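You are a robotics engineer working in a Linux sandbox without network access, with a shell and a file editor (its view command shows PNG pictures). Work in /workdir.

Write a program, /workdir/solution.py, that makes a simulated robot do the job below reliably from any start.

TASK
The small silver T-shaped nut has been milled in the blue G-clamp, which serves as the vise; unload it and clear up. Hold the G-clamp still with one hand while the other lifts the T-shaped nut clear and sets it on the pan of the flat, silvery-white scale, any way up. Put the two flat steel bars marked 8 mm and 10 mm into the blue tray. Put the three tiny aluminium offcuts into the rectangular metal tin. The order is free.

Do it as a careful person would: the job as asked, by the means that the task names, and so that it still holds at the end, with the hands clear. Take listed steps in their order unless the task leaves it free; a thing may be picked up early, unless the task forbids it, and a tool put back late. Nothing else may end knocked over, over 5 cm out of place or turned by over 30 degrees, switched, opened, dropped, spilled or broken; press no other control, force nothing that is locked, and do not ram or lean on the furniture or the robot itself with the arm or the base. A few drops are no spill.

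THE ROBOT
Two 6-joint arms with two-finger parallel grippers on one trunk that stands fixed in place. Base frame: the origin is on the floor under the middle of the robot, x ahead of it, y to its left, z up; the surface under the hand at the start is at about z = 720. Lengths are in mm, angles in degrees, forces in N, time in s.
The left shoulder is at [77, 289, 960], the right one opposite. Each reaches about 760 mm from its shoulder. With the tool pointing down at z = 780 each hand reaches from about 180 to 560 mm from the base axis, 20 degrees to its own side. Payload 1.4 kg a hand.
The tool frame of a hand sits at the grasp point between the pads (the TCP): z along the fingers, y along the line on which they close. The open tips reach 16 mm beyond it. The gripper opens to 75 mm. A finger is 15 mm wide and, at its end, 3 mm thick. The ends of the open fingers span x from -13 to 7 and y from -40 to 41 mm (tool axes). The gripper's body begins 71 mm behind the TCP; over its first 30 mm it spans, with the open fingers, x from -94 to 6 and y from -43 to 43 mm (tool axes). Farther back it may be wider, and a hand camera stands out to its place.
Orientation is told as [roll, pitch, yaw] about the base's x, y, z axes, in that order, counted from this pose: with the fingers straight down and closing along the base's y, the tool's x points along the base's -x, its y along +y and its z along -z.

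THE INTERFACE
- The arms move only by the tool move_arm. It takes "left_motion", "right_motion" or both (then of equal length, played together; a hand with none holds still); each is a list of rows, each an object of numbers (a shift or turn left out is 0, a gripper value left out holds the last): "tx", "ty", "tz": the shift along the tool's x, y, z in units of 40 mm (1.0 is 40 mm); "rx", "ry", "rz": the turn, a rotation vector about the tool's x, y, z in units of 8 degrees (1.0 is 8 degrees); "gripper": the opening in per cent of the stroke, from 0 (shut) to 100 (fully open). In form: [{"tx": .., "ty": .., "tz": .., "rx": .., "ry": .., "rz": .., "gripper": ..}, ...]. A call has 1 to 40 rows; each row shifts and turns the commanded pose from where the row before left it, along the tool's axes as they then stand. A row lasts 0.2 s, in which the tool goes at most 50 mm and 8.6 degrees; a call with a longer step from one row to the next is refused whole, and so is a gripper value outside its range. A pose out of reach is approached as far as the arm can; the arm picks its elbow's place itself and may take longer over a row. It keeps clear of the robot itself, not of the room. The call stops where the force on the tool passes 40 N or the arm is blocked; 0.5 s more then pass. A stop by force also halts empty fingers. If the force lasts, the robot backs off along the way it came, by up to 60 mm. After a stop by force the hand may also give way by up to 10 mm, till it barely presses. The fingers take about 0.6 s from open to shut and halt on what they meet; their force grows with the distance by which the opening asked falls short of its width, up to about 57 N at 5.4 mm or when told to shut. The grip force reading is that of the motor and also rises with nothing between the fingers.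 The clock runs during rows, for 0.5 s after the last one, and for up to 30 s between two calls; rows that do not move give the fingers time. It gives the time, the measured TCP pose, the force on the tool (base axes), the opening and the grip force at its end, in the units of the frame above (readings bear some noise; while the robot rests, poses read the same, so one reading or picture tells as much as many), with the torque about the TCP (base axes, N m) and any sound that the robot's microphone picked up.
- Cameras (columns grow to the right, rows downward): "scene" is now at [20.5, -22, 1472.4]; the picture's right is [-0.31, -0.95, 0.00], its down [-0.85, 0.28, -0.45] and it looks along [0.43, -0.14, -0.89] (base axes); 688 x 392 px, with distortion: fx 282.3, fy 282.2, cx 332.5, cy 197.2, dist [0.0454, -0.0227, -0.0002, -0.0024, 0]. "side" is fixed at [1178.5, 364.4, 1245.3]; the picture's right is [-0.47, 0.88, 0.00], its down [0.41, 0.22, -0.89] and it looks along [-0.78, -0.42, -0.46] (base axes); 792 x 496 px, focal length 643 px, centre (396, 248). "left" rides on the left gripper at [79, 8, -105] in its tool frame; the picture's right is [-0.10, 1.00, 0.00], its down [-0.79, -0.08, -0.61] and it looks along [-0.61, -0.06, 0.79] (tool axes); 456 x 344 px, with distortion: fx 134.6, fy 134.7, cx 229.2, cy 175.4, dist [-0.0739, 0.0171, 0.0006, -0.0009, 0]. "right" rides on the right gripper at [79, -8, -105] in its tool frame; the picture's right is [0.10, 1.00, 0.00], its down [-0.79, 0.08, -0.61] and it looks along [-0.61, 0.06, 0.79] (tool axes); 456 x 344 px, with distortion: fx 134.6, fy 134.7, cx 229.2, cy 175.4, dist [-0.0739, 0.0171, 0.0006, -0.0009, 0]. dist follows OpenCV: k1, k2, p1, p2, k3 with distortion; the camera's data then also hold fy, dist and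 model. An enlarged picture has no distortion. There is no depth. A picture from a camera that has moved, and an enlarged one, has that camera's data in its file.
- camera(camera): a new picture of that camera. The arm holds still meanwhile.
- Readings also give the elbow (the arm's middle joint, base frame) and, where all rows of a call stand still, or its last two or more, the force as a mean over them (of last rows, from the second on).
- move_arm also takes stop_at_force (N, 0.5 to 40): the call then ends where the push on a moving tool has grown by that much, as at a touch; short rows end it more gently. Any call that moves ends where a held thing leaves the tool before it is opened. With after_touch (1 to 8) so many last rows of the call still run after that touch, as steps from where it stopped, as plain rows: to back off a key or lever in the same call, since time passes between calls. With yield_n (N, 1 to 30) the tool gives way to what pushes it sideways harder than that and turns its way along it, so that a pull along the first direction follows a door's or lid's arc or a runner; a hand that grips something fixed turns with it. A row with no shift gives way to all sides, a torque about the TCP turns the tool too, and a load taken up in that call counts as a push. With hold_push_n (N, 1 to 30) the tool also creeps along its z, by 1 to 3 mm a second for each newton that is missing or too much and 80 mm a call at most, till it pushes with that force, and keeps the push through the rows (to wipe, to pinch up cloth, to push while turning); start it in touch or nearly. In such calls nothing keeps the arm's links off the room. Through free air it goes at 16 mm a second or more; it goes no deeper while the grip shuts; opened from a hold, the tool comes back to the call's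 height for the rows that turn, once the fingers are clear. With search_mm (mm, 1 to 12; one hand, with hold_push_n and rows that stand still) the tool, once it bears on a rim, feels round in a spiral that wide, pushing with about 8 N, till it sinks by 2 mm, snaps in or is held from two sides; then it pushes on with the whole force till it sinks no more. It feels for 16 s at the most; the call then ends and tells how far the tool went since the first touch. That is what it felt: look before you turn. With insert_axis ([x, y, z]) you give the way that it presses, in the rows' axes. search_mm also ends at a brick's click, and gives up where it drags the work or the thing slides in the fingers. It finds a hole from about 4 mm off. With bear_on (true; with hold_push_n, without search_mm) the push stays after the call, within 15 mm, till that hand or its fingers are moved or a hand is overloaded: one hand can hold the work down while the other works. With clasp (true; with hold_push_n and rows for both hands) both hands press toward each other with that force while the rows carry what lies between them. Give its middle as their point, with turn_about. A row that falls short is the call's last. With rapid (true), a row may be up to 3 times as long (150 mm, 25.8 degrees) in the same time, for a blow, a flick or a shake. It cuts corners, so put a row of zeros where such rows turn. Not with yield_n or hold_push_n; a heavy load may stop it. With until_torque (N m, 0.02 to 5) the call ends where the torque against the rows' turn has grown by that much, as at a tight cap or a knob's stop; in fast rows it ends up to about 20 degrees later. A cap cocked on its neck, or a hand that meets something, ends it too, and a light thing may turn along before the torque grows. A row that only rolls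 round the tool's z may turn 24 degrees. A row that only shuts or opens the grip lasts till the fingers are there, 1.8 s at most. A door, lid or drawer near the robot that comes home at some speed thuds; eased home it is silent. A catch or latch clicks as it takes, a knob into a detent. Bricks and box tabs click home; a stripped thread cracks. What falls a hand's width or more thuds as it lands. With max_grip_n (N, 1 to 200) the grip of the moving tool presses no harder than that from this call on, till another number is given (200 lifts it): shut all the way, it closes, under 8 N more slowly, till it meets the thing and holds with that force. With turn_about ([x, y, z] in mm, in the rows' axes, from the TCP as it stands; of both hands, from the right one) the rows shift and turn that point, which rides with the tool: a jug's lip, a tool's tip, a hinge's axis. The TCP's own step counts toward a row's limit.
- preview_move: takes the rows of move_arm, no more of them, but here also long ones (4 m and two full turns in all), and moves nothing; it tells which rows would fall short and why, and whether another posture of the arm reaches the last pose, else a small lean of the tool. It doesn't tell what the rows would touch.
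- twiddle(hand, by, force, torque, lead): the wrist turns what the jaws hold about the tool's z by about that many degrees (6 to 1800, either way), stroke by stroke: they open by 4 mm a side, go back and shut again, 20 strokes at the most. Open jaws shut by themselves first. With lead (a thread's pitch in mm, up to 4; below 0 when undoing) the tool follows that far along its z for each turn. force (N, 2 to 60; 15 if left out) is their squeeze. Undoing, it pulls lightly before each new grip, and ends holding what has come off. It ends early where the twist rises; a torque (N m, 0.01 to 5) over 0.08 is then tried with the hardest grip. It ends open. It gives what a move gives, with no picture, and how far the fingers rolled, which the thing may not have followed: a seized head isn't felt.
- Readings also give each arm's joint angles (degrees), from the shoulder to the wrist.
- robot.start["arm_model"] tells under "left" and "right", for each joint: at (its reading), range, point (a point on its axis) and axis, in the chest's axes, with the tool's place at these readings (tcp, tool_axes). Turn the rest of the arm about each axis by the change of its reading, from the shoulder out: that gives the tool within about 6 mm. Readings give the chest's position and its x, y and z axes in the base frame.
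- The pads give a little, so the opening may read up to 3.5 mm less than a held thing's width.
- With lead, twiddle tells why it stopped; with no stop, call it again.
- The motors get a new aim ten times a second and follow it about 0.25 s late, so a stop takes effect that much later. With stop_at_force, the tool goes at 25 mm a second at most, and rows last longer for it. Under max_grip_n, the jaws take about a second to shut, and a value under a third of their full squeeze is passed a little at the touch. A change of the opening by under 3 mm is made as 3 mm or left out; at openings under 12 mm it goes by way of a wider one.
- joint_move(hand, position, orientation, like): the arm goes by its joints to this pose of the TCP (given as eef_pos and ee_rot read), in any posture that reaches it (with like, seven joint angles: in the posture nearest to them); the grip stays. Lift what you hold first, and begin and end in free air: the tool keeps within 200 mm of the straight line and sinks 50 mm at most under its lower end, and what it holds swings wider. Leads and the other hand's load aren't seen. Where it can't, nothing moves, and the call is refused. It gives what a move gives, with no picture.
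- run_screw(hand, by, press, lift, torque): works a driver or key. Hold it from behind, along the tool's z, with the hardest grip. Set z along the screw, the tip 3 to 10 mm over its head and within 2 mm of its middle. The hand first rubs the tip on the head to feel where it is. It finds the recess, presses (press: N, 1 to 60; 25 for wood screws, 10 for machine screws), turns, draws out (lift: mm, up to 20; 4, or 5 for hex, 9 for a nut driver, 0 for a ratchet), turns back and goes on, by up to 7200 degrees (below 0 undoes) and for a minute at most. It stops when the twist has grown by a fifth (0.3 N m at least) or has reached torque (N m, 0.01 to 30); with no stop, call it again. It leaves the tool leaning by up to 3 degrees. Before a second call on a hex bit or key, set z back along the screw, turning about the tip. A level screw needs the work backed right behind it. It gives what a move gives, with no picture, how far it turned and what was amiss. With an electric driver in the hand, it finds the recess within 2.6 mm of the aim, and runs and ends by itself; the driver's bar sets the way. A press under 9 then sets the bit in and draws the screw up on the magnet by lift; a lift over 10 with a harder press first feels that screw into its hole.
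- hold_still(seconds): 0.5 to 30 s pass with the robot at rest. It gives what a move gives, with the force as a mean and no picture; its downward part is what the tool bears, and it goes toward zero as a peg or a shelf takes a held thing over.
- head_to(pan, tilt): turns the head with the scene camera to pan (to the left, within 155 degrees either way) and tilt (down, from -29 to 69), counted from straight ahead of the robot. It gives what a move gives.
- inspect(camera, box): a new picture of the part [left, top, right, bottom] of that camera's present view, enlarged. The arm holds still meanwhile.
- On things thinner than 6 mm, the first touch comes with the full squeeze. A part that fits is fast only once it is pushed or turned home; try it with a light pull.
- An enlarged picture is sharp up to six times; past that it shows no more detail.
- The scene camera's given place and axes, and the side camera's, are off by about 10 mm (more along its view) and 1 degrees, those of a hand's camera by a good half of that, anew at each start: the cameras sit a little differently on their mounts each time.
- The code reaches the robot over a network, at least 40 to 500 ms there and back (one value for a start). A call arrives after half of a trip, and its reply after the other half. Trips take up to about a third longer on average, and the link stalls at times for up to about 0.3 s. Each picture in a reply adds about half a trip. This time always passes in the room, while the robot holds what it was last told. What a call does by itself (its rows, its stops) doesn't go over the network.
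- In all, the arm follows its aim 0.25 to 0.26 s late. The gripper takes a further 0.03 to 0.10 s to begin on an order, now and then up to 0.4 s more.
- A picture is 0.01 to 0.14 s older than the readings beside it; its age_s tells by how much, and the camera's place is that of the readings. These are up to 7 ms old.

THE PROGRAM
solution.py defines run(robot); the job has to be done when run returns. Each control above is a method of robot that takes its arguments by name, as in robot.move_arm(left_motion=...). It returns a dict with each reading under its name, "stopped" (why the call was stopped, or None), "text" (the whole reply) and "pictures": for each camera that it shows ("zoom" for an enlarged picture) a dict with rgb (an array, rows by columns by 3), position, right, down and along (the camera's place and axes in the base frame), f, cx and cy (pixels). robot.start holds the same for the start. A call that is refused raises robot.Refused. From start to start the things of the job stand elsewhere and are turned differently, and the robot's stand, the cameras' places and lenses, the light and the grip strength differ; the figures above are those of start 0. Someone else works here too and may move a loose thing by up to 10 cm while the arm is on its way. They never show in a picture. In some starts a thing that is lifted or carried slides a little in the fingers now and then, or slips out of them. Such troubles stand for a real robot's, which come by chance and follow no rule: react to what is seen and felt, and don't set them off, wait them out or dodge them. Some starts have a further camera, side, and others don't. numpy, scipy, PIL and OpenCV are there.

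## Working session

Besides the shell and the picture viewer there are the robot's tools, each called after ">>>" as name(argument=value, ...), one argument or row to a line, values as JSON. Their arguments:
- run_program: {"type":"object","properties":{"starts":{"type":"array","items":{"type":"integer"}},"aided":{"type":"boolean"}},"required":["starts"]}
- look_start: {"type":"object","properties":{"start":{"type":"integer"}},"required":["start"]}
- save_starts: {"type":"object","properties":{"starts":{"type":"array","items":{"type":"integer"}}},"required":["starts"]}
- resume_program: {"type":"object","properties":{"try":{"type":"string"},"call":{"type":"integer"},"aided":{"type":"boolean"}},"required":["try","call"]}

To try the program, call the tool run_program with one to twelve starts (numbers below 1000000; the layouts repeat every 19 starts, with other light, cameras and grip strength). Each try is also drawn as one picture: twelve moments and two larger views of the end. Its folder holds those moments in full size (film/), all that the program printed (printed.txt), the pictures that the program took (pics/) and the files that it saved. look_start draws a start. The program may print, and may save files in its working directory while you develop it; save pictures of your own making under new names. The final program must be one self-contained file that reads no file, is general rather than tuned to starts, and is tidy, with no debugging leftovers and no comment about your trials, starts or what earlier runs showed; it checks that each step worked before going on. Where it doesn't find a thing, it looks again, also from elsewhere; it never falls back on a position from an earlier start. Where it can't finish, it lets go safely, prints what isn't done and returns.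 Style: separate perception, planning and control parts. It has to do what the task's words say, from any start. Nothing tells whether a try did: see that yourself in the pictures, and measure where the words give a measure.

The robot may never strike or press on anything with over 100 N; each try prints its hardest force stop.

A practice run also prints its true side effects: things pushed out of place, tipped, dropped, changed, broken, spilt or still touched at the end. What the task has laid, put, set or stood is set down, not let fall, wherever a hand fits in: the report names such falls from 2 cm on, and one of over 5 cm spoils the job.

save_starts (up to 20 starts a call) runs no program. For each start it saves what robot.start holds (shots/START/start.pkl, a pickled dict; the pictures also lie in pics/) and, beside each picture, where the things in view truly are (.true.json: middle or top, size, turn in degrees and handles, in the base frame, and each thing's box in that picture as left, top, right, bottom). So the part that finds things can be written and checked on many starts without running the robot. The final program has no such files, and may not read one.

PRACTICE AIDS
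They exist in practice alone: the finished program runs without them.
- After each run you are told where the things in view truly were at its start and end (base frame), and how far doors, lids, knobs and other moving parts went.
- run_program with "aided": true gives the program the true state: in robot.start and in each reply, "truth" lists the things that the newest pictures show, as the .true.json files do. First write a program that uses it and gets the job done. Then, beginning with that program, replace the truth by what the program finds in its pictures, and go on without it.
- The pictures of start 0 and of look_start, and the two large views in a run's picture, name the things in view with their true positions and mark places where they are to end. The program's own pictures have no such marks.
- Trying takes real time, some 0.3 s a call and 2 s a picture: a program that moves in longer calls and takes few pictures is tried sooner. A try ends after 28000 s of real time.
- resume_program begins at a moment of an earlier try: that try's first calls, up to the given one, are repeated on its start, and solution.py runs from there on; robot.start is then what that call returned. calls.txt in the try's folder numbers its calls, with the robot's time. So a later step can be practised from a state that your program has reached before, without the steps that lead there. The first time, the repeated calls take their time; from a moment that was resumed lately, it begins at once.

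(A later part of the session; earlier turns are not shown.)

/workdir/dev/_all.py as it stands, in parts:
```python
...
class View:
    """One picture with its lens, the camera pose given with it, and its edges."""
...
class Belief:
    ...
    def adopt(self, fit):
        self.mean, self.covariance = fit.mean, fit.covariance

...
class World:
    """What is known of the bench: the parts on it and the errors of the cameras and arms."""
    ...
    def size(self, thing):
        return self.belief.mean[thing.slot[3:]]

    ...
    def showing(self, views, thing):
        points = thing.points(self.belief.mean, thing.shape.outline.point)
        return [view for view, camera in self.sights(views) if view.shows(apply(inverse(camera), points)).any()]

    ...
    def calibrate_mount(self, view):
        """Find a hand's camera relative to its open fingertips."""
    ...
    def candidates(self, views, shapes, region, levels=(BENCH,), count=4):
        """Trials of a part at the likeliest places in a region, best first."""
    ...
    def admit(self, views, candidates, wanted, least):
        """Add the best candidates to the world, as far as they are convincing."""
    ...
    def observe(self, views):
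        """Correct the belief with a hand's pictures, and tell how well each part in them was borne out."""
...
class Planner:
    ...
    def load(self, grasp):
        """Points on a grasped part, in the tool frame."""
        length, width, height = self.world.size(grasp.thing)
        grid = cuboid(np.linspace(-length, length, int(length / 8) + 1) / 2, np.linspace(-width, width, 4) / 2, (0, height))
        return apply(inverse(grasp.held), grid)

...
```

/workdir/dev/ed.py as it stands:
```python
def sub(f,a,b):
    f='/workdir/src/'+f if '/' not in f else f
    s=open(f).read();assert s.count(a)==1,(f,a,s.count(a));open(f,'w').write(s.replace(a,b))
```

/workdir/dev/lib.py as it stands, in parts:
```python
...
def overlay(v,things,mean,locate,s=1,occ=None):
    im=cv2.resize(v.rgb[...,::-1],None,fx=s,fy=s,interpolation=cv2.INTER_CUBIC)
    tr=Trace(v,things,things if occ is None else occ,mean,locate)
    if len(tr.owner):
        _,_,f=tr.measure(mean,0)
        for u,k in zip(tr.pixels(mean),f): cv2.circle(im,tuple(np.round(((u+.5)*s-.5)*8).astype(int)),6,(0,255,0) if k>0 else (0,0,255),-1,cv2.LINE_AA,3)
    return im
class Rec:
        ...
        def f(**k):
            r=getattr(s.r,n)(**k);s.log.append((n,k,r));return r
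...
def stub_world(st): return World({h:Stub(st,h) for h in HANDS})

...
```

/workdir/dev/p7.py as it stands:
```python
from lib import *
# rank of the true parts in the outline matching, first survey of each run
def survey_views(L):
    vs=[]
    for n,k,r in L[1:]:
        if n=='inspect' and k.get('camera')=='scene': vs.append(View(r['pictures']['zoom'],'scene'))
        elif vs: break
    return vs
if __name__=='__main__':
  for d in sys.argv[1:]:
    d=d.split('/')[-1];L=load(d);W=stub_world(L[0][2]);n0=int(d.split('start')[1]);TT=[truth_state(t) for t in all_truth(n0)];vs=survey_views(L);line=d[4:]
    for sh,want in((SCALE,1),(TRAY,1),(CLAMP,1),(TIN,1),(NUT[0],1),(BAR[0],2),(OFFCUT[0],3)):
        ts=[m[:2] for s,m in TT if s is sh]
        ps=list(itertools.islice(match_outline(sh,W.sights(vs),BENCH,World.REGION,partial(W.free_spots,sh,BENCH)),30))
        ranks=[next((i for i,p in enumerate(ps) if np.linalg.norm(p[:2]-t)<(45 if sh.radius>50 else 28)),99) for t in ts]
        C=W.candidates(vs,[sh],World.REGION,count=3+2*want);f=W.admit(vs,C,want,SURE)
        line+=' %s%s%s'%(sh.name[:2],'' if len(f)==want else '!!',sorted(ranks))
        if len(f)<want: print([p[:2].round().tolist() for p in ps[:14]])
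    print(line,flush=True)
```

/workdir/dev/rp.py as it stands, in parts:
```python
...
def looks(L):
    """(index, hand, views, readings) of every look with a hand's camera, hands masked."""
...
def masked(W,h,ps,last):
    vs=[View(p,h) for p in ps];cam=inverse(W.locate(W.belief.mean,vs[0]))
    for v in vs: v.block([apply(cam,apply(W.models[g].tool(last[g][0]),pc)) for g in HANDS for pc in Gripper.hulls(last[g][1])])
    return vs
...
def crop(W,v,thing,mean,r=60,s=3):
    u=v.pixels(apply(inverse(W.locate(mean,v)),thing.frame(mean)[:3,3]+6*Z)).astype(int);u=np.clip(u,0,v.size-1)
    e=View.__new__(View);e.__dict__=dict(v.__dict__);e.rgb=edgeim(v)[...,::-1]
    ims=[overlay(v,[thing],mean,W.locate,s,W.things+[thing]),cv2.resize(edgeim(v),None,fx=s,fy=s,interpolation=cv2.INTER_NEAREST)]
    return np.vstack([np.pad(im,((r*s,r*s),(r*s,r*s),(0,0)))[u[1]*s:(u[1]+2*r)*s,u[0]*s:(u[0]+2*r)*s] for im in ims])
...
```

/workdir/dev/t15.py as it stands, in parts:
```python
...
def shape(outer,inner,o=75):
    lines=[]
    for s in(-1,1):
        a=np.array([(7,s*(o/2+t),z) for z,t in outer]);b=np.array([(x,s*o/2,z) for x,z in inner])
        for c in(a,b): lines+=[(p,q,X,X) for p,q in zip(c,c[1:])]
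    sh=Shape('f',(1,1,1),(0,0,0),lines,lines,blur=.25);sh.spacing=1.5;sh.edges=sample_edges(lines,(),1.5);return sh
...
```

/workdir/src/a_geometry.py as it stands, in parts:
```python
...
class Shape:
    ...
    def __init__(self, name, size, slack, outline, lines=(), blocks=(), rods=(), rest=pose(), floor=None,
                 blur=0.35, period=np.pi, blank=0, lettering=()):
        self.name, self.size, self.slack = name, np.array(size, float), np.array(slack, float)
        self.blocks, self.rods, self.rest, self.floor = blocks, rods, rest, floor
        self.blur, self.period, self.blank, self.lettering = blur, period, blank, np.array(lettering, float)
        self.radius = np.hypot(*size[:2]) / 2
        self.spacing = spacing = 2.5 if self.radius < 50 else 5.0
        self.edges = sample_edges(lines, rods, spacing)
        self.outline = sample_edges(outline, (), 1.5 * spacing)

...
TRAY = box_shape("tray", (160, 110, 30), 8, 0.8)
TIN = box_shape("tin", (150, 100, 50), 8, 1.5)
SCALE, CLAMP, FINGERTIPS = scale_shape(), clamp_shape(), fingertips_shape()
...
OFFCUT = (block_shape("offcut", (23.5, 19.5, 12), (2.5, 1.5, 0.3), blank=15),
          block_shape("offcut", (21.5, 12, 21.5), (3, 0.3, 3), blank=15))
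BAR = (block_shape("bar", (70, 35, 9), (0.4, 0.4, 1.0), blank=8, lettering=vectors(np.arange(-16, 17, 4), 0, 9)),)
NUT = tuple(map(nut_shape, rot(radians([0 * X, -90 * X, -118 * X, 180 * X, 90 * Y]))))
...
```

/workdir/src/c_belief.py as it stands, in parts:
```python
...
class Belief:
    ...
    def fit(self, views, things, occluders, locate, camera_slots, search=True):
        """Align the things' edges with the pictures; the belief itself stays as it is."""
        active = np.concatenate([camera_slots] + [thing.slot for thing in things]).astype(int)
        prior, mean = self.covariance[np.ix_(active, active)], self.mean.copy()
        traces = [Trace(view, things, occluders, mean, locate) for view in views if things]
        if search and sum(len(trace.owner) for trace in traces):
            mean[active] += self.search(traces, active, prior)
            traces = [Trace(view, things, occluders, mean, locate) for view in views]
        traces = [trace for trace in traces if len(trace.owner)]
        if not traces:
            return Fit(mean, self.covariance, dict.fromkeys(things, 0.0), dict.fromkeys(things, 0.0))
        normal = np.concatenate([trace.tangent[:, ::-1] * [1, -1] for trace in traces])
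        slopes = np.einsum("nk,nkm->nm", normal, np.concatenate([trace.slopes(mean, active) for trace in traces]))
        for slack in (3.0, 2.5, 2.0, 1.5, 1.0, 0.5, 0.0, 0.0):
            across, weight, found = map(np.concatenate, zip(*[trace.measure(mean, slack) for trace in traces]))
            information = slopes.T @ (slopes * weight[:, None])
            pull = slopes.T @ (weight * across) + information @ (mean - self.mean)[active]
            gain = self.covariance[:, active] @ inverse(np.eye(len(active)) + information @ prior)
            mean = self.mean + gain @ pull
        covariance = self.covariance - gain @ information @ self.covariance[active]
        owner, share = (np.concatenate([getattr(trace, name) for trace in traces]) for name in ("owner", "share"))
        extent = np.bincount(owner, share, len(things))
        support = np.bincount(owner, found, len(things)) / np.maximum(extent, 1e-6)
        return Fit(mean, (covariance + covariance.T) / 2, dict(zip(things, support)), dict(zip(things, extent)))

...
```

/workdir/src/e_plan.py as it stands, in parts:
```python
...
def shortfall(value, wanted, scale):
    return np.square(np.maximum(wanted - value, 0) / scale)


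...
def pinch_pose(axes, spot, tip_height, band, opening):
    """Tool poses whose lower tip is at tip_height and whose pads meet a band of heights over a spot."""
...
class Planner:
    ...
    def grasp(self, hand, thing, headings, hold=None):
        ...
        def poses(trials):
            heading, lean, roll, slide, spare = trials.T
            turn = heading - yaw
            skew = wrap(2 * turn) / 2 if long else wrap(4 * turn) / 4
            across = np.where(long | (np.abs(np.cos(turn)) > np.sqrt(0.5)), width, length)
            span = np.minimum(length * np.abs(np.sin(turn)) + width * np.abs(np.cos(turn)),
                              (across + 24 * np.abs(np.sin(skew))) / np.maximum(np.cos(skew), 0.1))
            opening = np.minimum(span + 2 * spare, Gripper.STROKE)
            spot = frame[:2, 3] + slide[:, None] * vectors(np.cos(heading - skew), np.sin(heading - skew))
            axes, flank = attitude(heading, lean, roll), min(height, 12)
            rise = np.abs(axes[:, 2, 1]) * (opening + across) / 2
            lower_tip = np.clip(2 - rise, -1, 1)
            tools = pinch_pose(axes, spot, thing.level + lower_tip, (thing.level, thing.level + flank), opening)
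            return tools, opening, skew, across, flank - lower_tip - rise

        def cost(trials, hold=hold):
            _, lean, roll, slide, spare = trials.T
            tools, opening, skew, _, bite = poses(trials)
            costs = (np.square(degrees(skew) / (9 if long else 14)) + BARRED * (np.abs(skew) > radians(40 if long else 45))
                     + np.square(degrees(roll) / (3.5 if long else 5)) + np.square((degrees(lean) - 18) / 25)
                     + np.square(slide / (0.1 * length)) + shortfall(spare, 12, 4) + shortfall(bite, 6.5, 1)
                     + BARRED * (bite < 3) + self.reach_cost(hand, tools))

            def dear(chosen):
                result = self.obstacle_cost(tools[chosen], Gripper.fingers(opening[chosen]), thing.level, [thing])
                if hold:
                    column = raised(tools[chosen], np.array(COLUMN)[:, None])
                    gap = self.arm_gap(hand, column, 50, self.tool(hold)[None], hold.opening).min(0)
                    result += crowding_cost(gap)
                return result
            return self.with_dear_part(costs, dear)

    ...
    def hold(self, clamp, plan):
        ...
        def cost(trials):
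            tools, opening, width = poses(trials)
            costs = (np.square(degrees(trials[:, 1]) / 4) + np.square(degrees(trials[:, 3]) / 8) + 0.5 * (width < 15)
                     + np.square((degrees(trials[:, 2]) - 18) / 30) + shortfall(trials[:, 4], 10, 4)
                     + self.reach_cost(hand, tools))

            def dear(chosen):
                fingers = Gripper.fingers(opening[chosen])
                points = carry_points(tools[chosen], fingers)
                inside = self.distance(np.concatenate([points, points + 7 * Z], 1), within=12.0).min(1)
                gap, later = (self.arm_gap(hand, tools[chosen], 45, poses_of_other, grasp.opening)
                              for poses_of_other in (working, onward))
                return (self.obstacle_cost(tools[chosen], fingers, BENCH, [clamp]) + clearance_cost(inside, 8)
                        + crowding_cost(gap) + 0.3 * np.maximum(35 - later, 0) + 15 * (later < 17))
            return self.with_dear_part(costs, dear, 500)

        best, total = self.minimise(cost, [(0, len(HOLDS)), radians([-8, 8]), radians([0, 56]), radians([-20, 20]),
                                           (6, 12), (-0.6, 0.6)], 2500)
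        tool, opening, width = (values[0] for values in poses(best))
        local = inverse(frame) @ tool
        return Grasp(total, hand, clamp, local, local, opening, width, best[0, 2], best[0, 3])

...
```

```bash
cd /workdir; cat > /tmp/t1.py <<'E'
import sys;sys.path.insert(0,'/workdir/dev')
from rp import *
from p7 import survey_views
L=load('021_start2019');W=stub_world(L[0][2]);LL=looks(L)
for i,h,ps,last in LL:
    if i<10: W.calibrate_mount(View(ps[0],h))
vs=survey_views(L)
for sh,want in((SCALE,1),(TRAY,1),(CLAMP,1),(TIN,1),(NUT[0],1),(BAR[0],2),(OFFCUT[0],3)):
    W.admit(vs,W.candidates(vs,[sh],World.REGION,count=3+2*want),want,SURE)
B=W.all(BAR[0])[1];print(W.belief.mean[B.slot])
for i,h,ps,last in LL:
    if 10<i<150:
        vs=masked(W,h,ps,last);f=W.observe(vs)
        if f.extent.get(B,0)>5: print(i,W.belief.mean[B.slot],round(f.support[B],2))
        if i==47: cv2.imwrite('v/a.jpg',np.hstack([overlay(v,[B],W.belief.mean,W.locate,1.4,W.things) for v in vs]))
E
python3 /tmp/t1.py
```

```text
[ 540.23 -259.43    2.64   70.2    34.98    7.47]
27 [ 541.2  -259.02    2.64   70.12   34.88    7.37] 0.91
30 [ 540.8  -258.35    2.63   70.02   34.88    7.29] 0.8
33 [ 541.79 -258.34    2.64   70.03   34.79    7.22] 0.9
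41 [ 539.43 -264.07    2.63   69.97   34.76    7.25] 0.64
44 [ 539.8  -264.29    2.63   70.01   34.72    7.11] 0.89
70 [ 539.41 -264.57    2.63   70.     34.7     7.12] 0.79
78 [ 539.5  -264.61    2.63   69.98   34.67    7.16] 0.82
104 [ 539.46 -264.75    2.63   69.97   34.64    7.18] 0.84
113 [ 539.51 -264.8     2.63   69.95   34.6     7.23] 0.78
138 [ 539.36 -264.69    2.62   69.91   34.58    7.32] 0.73
146 [ 539.32 -264.64    2.62   69.88   34.58    7.4 ] 0.76
```

```bash
cd /workdir; sed -i 's/B=W.all(BAR\[0\])\[1\]/B=min(W.all(BAR[0]),key=lambda t:W.frame(t)[0,3])/' /tmp/t1.py; python3 /tmp/t1.py
```

```text
[335.13 -17.57   0.    69.92  34.94  13.71]
30 [337.51 -16.    -0.    70.3   35.01  11.29] 0.81
33 [337.78 -16.91  -0.    70.4   35.03  11.41] 0.94
38 [337.64 -20.58  -0.01  70.78  35.07  11.18] 0.86
41 [337.77 -21.2   -0.01  70.81  35.07  10.99] 0.68
44 [337.47 -21.99  -0.01  70.78  34.89  10.92] 0.69
47 [337.45 -21.81  -0.01  70.75  34.83  11.  ] 0.77
49 [337.27 -21.85  -0.01  70.66  34.83  11.13] 0.51
70 [337.49 -21.92  -0.01  70.7   34.85  11.  ] 0.93
78 [337.74 -21.92  -0.01  70.72  34.86  10.89] 0.88
104 [338.06 -21.92  -0.01  70.7   34.86  10.77] 0.67
113 [338.21 -21.98  -0.01  70.7   34.86  10.66] 0.74
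138 [338.19 -21.9   -0.02  70.69  34.85  10.63] 0.88
```

View /workdir/v/a.jpg

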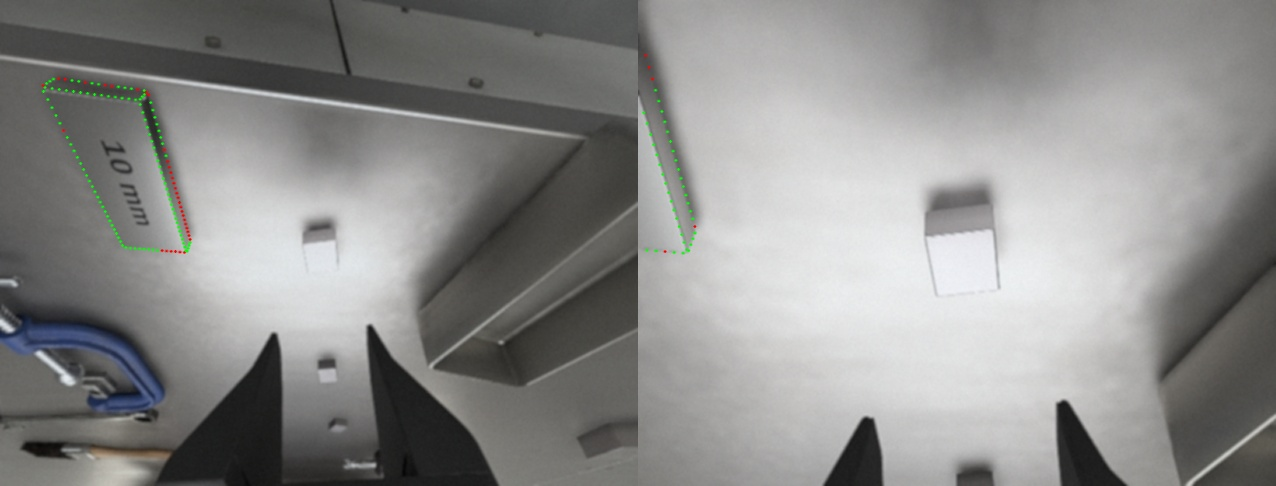

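```bash
cd /workdir; python3 - <<'E'
import sys;sys.path.insert(0,'/workdir/dev')
from ed import sub
sub('c_belief.py','''            mean = self.mean + gain @ pull
''','''            mean = self.mean + gain @ pull
            for thing in things:
                mean[thing.slot[3:]] = np.clip(mean[thing.slot[3:]], *thing.shape.size_range)
''')
sub('a_geometry.py','''        self.blocks, self.rods,''','''        self.size_range = self.size - 2 * self.slack, self.size + 2 * self.slack
        self.blocks, self.rods,''')
sub('a_geometry.py','(0.4, 0.4, 1.0), blank=8','(0.4, 0.4, 0.7), blank=8')
sub('e_plan.py','''            rise = np.abs(axes[:, 2, 1]) * (opening + across) / 2
            lower_tip = np.clip(2 - rise, -1, 1)
            tools = pinch_pose(axes, spot, thing.level + lower_tip, (thing.level, thing.level + flank), opening)
            return tools, opening, skew, across, flank - lower_tip - rise
''','''            tools = pinch_pose(axes, spot, thing.level + 1.5, (thing.level, thing.level + flank), opening)
            return tools, opening, skew, across, flank - np.abs(axes[:, 2, 1]) * (opening + across) / 2
''')
sub('e_plan.py','shortfall(bite, 6.5, 1)','shortfall(bite, 6, 1)')
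sub('e_plan.py','BARRED * (bite < 3)','BARRED * (bite < 2.5)')
sub('e_plan.py','np.square(degrees(trials[:, 1]) / 4)','np.square(degrees(trials[:, 1]) / 2.5)')
sub('e_plan.py','radians([-8, 8]), radians([0, 56])','radians([-6, 6]), radians([0, 56])')
E
python3 /tmp/t1.py | head -4; cat > dev/s2.py <<'E'
from rp import *
from p7 import survey_views
# sizes as fitted over a whole calibration
for d in sys.argv[1:]:
    d=d.split('/')[-1];L=load(d);W=stub_world(L[0][2]);LL=looks(L)
    for i,h,ps,last in LL:
        if i<10: W.calibrate_mount(View(ps[0],h))
    vs=survey_views(L)
    for sh,want in((SCALE,1),(TRAY,1),(CLAMP,1),(TIN,1),(NUT[0],1),(BAR[0],2),(OFFCUT[0],3)):
        W.admit(vs,W.candidates(vs,[sh],World.REGION,count=3+2*want),want,SURE)
    for i,h,ps,last in LL:
        if 10<i<46: W.observe(masked(W,h,ps,last))
    print(d[-4:],' '.join('%s %s'%(t.shape.name[:2],(W.size(t)-(t.shape.size if t.shape.radius>50 or t.shape in NUT else 0)).round(1)) for t in W.things),flush=True)
E
(python3 dev/s2.py runs/020_* > dev/o1.txt &) ; python3 dev/s2.py runs/021_*; sleep 8; cat dev/o1.txt
```

```text
[ 539.16 -259.44    2.64   70.13   34.97    7.84]
27 [ 540.11 -259.06    2.64   70.08   34.86    7.6 ] 0.91
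30 [ 540.02 -258.35    2.63   70.01   34.87    7.6 ] 0.8
33 [ 540.4  -258.16    2.63   70.02   34.85    7.6 ] 0.89
2015 sc [ 0.2  0.8 -0.8] tr [ 0.8  0.7 -1. ] cl [-0.9  0.1 -1.4] ti [0.2 0.6 0.2] nu [-0.1 -0.  -0.1] ba [69.4 35.1 10. ] ba [70.  35.1  8.4] of [21.4 19.3 12. ] of [22.7 19.8 11.9] of [25.1 17.6 11.8]
2017 sc [ 0.5 -0.8 -1. ] tr [ 1.1  0.5 -1. ] cl [-0.4 -0.1 -1.2] ti [ 1.3  0.7 -0.4] nu [-0.1 -0.  -0.1] ba [70.1 35.4  9.7] ba [69.9 34.7  8.1] of [22.3 19.5 11.8] of [21.9 19.6 11.9] of [25.1 18.5 11.9]
2018 sc [ 1.1 -0.2 -1. ] tr [ 0.8  0.4 -0.7] cl [-0.3  0.1 -1.4] ti [ 0.2  0.1 -1. ] nu [-0.1 -0.  -0.1] ba [69.8 34.8  8. ] ba [69.8 34.7  9.8] of [22.7 19.4 11.8] of [25.5 18.  11.6] of [21.2 19.4 11.9]
2019 sc [-0.  -0.5 -1. ] tr [ 0.9  1.2 -0.9] cl [-0.6  0.5 -1.4] ti [-0.1 -0.6 -0.5] nu [-0.2 -0.  -0.1] ba [70.  34.8  7.6] of [22.3 19.7 11.9] of [25.2 18.2 12.2] of [22.8 19.5 11.9]
2020 sc [ 0.7  1.3 -1. ] tr [ 0.3  0.3 -1. ] cl [-0.7  0.6 -1.2] ti [-0.6  1.4 -0.6] nu [-0.2 -0.1  0. ] ba [69.5 34.5 10. ] ba [69.9 35.1  8.9] of [21.8 19.1 11.8] of [25.3 17.3 12. ] of [22.6 19.3 11.8]
2045 sc [ 1.4 -0.3  0.4] tr [ 0.1 -0.6 -0.9] cl [ 0.   0.4 -1. ] ti [ 0.7  0.8 -0.4] nu [-0.1 -0.1  0.1] ba [69.7 34.7  9.8] ba [70.  34.8  8.2] of [22.4 19.5 11.7] of [20.9 19.2 11.9] of [25.4 17.5 11.8]
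2014 sc [ 1.4  0.7 -0.9] tr [ 0.3  0.  -0.7] cl [ 0.5 -0.1 -1.4] ti [ 0.2 -0.8 -0.9] nu [-0.2 -0.2  0.1] ba [69.9 34.4  9.6] ba [69.8 34.7  8.5] of [22.1 19.4 12. ] of [25.1 17.5 11.8] of [21.6 19.1 11.9]
2016 sc [ 0.2  0.4 -1. ] tr [ 0.1  0.9 -0.9] cl [-0.4  0.2 -1. ] ti [ 0.7  0.5 -0.3] nu [-0.3 -0.1 -0. ] ba [69.7 34.4 10.2] ba [70.1 34.8  8. ] of [22.3 19.3 11.9] of [19.5 21.8 12. ] of [24.9 17.3 11.9]
2023 sc [ 0.3  0.3 -0.3] tr [ 0.9 -0.  -0.6] cl [-0.   0.  -1.2] ti [ 0.6 -0.3 -0.2] nu [-0.2  0.   0.1] ba [69.8 35.2  9.8] ba [69.6 34.8  8. ] of [21.9 19.3 11.4] of [22.8 19.2 12.1] of [25.7 17.5 11.7]
2026 sc [ 0.8  0.5 -0.5] tr [ 1.2 -0.4 -1. ] cl [-0.5  0.4 -1.1] ti [ 0.1 -0.2  0.7] nu [-0.1 -0.1 -0. ] ba [69.8 34.7  9.7] ba [69.9 34.7  8.3] of [22.4 19.7 11.8] of [25.4 17.6 11.9] of [21.5 19.4 11.5]
2029 sc [ 0.4 -0.4 -1. ] tr [ 1.   0.8 -1. ] cl [-0.6  0.2 -1.3] ti [-0.4 -0.9  0.4] nu [-0.4  0.  -0.1] ba [70.2 35.   9.3] ba [69.7 35.3  7.6] of [22.3 19.4 11.8] of [25.4 17.7 12. ] of [21.6 19.3 12. ]
```

```bash
cd /workdir; sed -i 's/^# sizes as.*/for s in (SCALE,TRAY,TIN,CLAMP): s.size_range=s.size-9,s.size+9;s.slack=s.slack*3/' dev/s2.py; (python3 dev/s2.py runs/020_* | cut -c1-105 > dev/o1.txt &) ; python3 dev/s2.py runs/021_* | cut -c1-105; sleep 8; cat dev/o1.txt; cat > /tmp/t2.py <<'E'
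import sys;sys.path.insert(0,'/workdir/dev')
from rp import *
from p7 import survey_views
L=load('021_start2019');W=stub_world(L[0][2]);vs=survey_views(L)
for sh,want in((SCALE,1),(TRAY,1),(CLAMP,1),(TIN,1),(NUT[0],1)):
    W.admit(vs,W.candidates(vs,[sh],World.REGION,count=3+2*want),want,SURE)
C=W.candidates(vs,BAR,np.array([[300,-60],[380,20]]));c=C[0];print(c.likeness,c.place,c.fit.mean[c.thing.slot])
W.belief.adopt(c.fit)
cv2.imwrite('v/a.png',np.hstack([crop(W,v,c.thing,c.fit.mean,75,2) for v in W.showing(vs,c.thing)]))
E
python3 /tmp/t2.py
```

```text
2015 sc [ 0.7  2.9 -2. ] tr [ 0.7  0.9 -1.2] cl [-1.   0.4 -1.8] ti [ 1.4 -1.1 -1.7] nu [-0.1  0.1 -0.2] 
2017 sc [ 0.6  0.6 -2.2] tr [ 1.1  0.1 -1.5] cl [-0.5  0.2 -2.3] ti [1.9 0.4 0.6] nu [-0.1 -0.1 -0.1] ba 
2018 sc [ 1.5 -0.3 -1.9] tr [ 1.1 -0.9 -1.4] cl [ 0.1  1.  -3.3] ti [ 0.5  0.  -1.3] nu [-0.1 -0.  -0.1] 
2019 sc [ 1.4 -1.1 -2.6] tr [ 0.8  1.  -1.4] cl [-0.7  0.9 -2.6] ti [ 2.5  2.5 -1.4] nu [-0.3 -0.  -0.1] 
2020 sc [ 0.6  3.6 -0.6] tr [ 1.1  1.  -1.2] cl [-0.2  1.1 -2.4] ti [-2.6 -0.8 -1.3] nu [-0.1 -0.1 -0. ] 
2045 sc [ 3.2 -0.9  0.9] tr [ 1.3 -0.3 -0.9] cl [ 0.1  1.6 -2.1] ti [ 0.6  1.1 -0.9] nu [-0.1 -0.1 -0.1] 
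2014 sc [ 2.3  1.2 -2.7] tr [ 0.8  0.3 -1.1] cl [-0.7  0.5 -2.5] ti [-0.5 -0.3 -1. ] nu [-0.1 -0.1 -0.1] 
2016 sc [ 1.   1.9 -2.9] tr [ 1.3 -0.6 -1.2] cl [-1.1  0.9 -2.2] ti [2.6 1.  1. ] nu [-0.3 -0.1 -0. ] ba 
2023 sc [ 0.1  1.5 -1.2] tr [ 1.4  0.4 -0.7] cl [ 0.6  0.5 -2. ] ti [ 0.6 -2.8  2.3] nu [-0.1  0.1  0.1] 
2026 sc [ 1.3  0.9 -0.9] tr [ 2.2 -0.1 -1.3] cl [ 0.5  1.4 -1.7] ti [-1.9 -0.8  2.8] nu [-0.1 -0.  -0.1] 
2029 sc [ 2.   0.1 -2.7] tr [ 2.   1.3 -1.6] cl [ 0.2  0.8 -2.1] ti [-1.8 -0.6  0.7] nu [-0.3  0.  -0.1] 
2032 sc [ 0.9  1.3 -2. ] tr [-1.2  1.  -1.6] cl [-0.4  1.  -2.5] ti [ 1.8 -0.5  1.1] nu [-0.3  0.1 -0.1] 
0.6803093081556797 [336.   -17.74   3.07] [335.5  -19.83   3.12  69.84  35.14   9.14]
```

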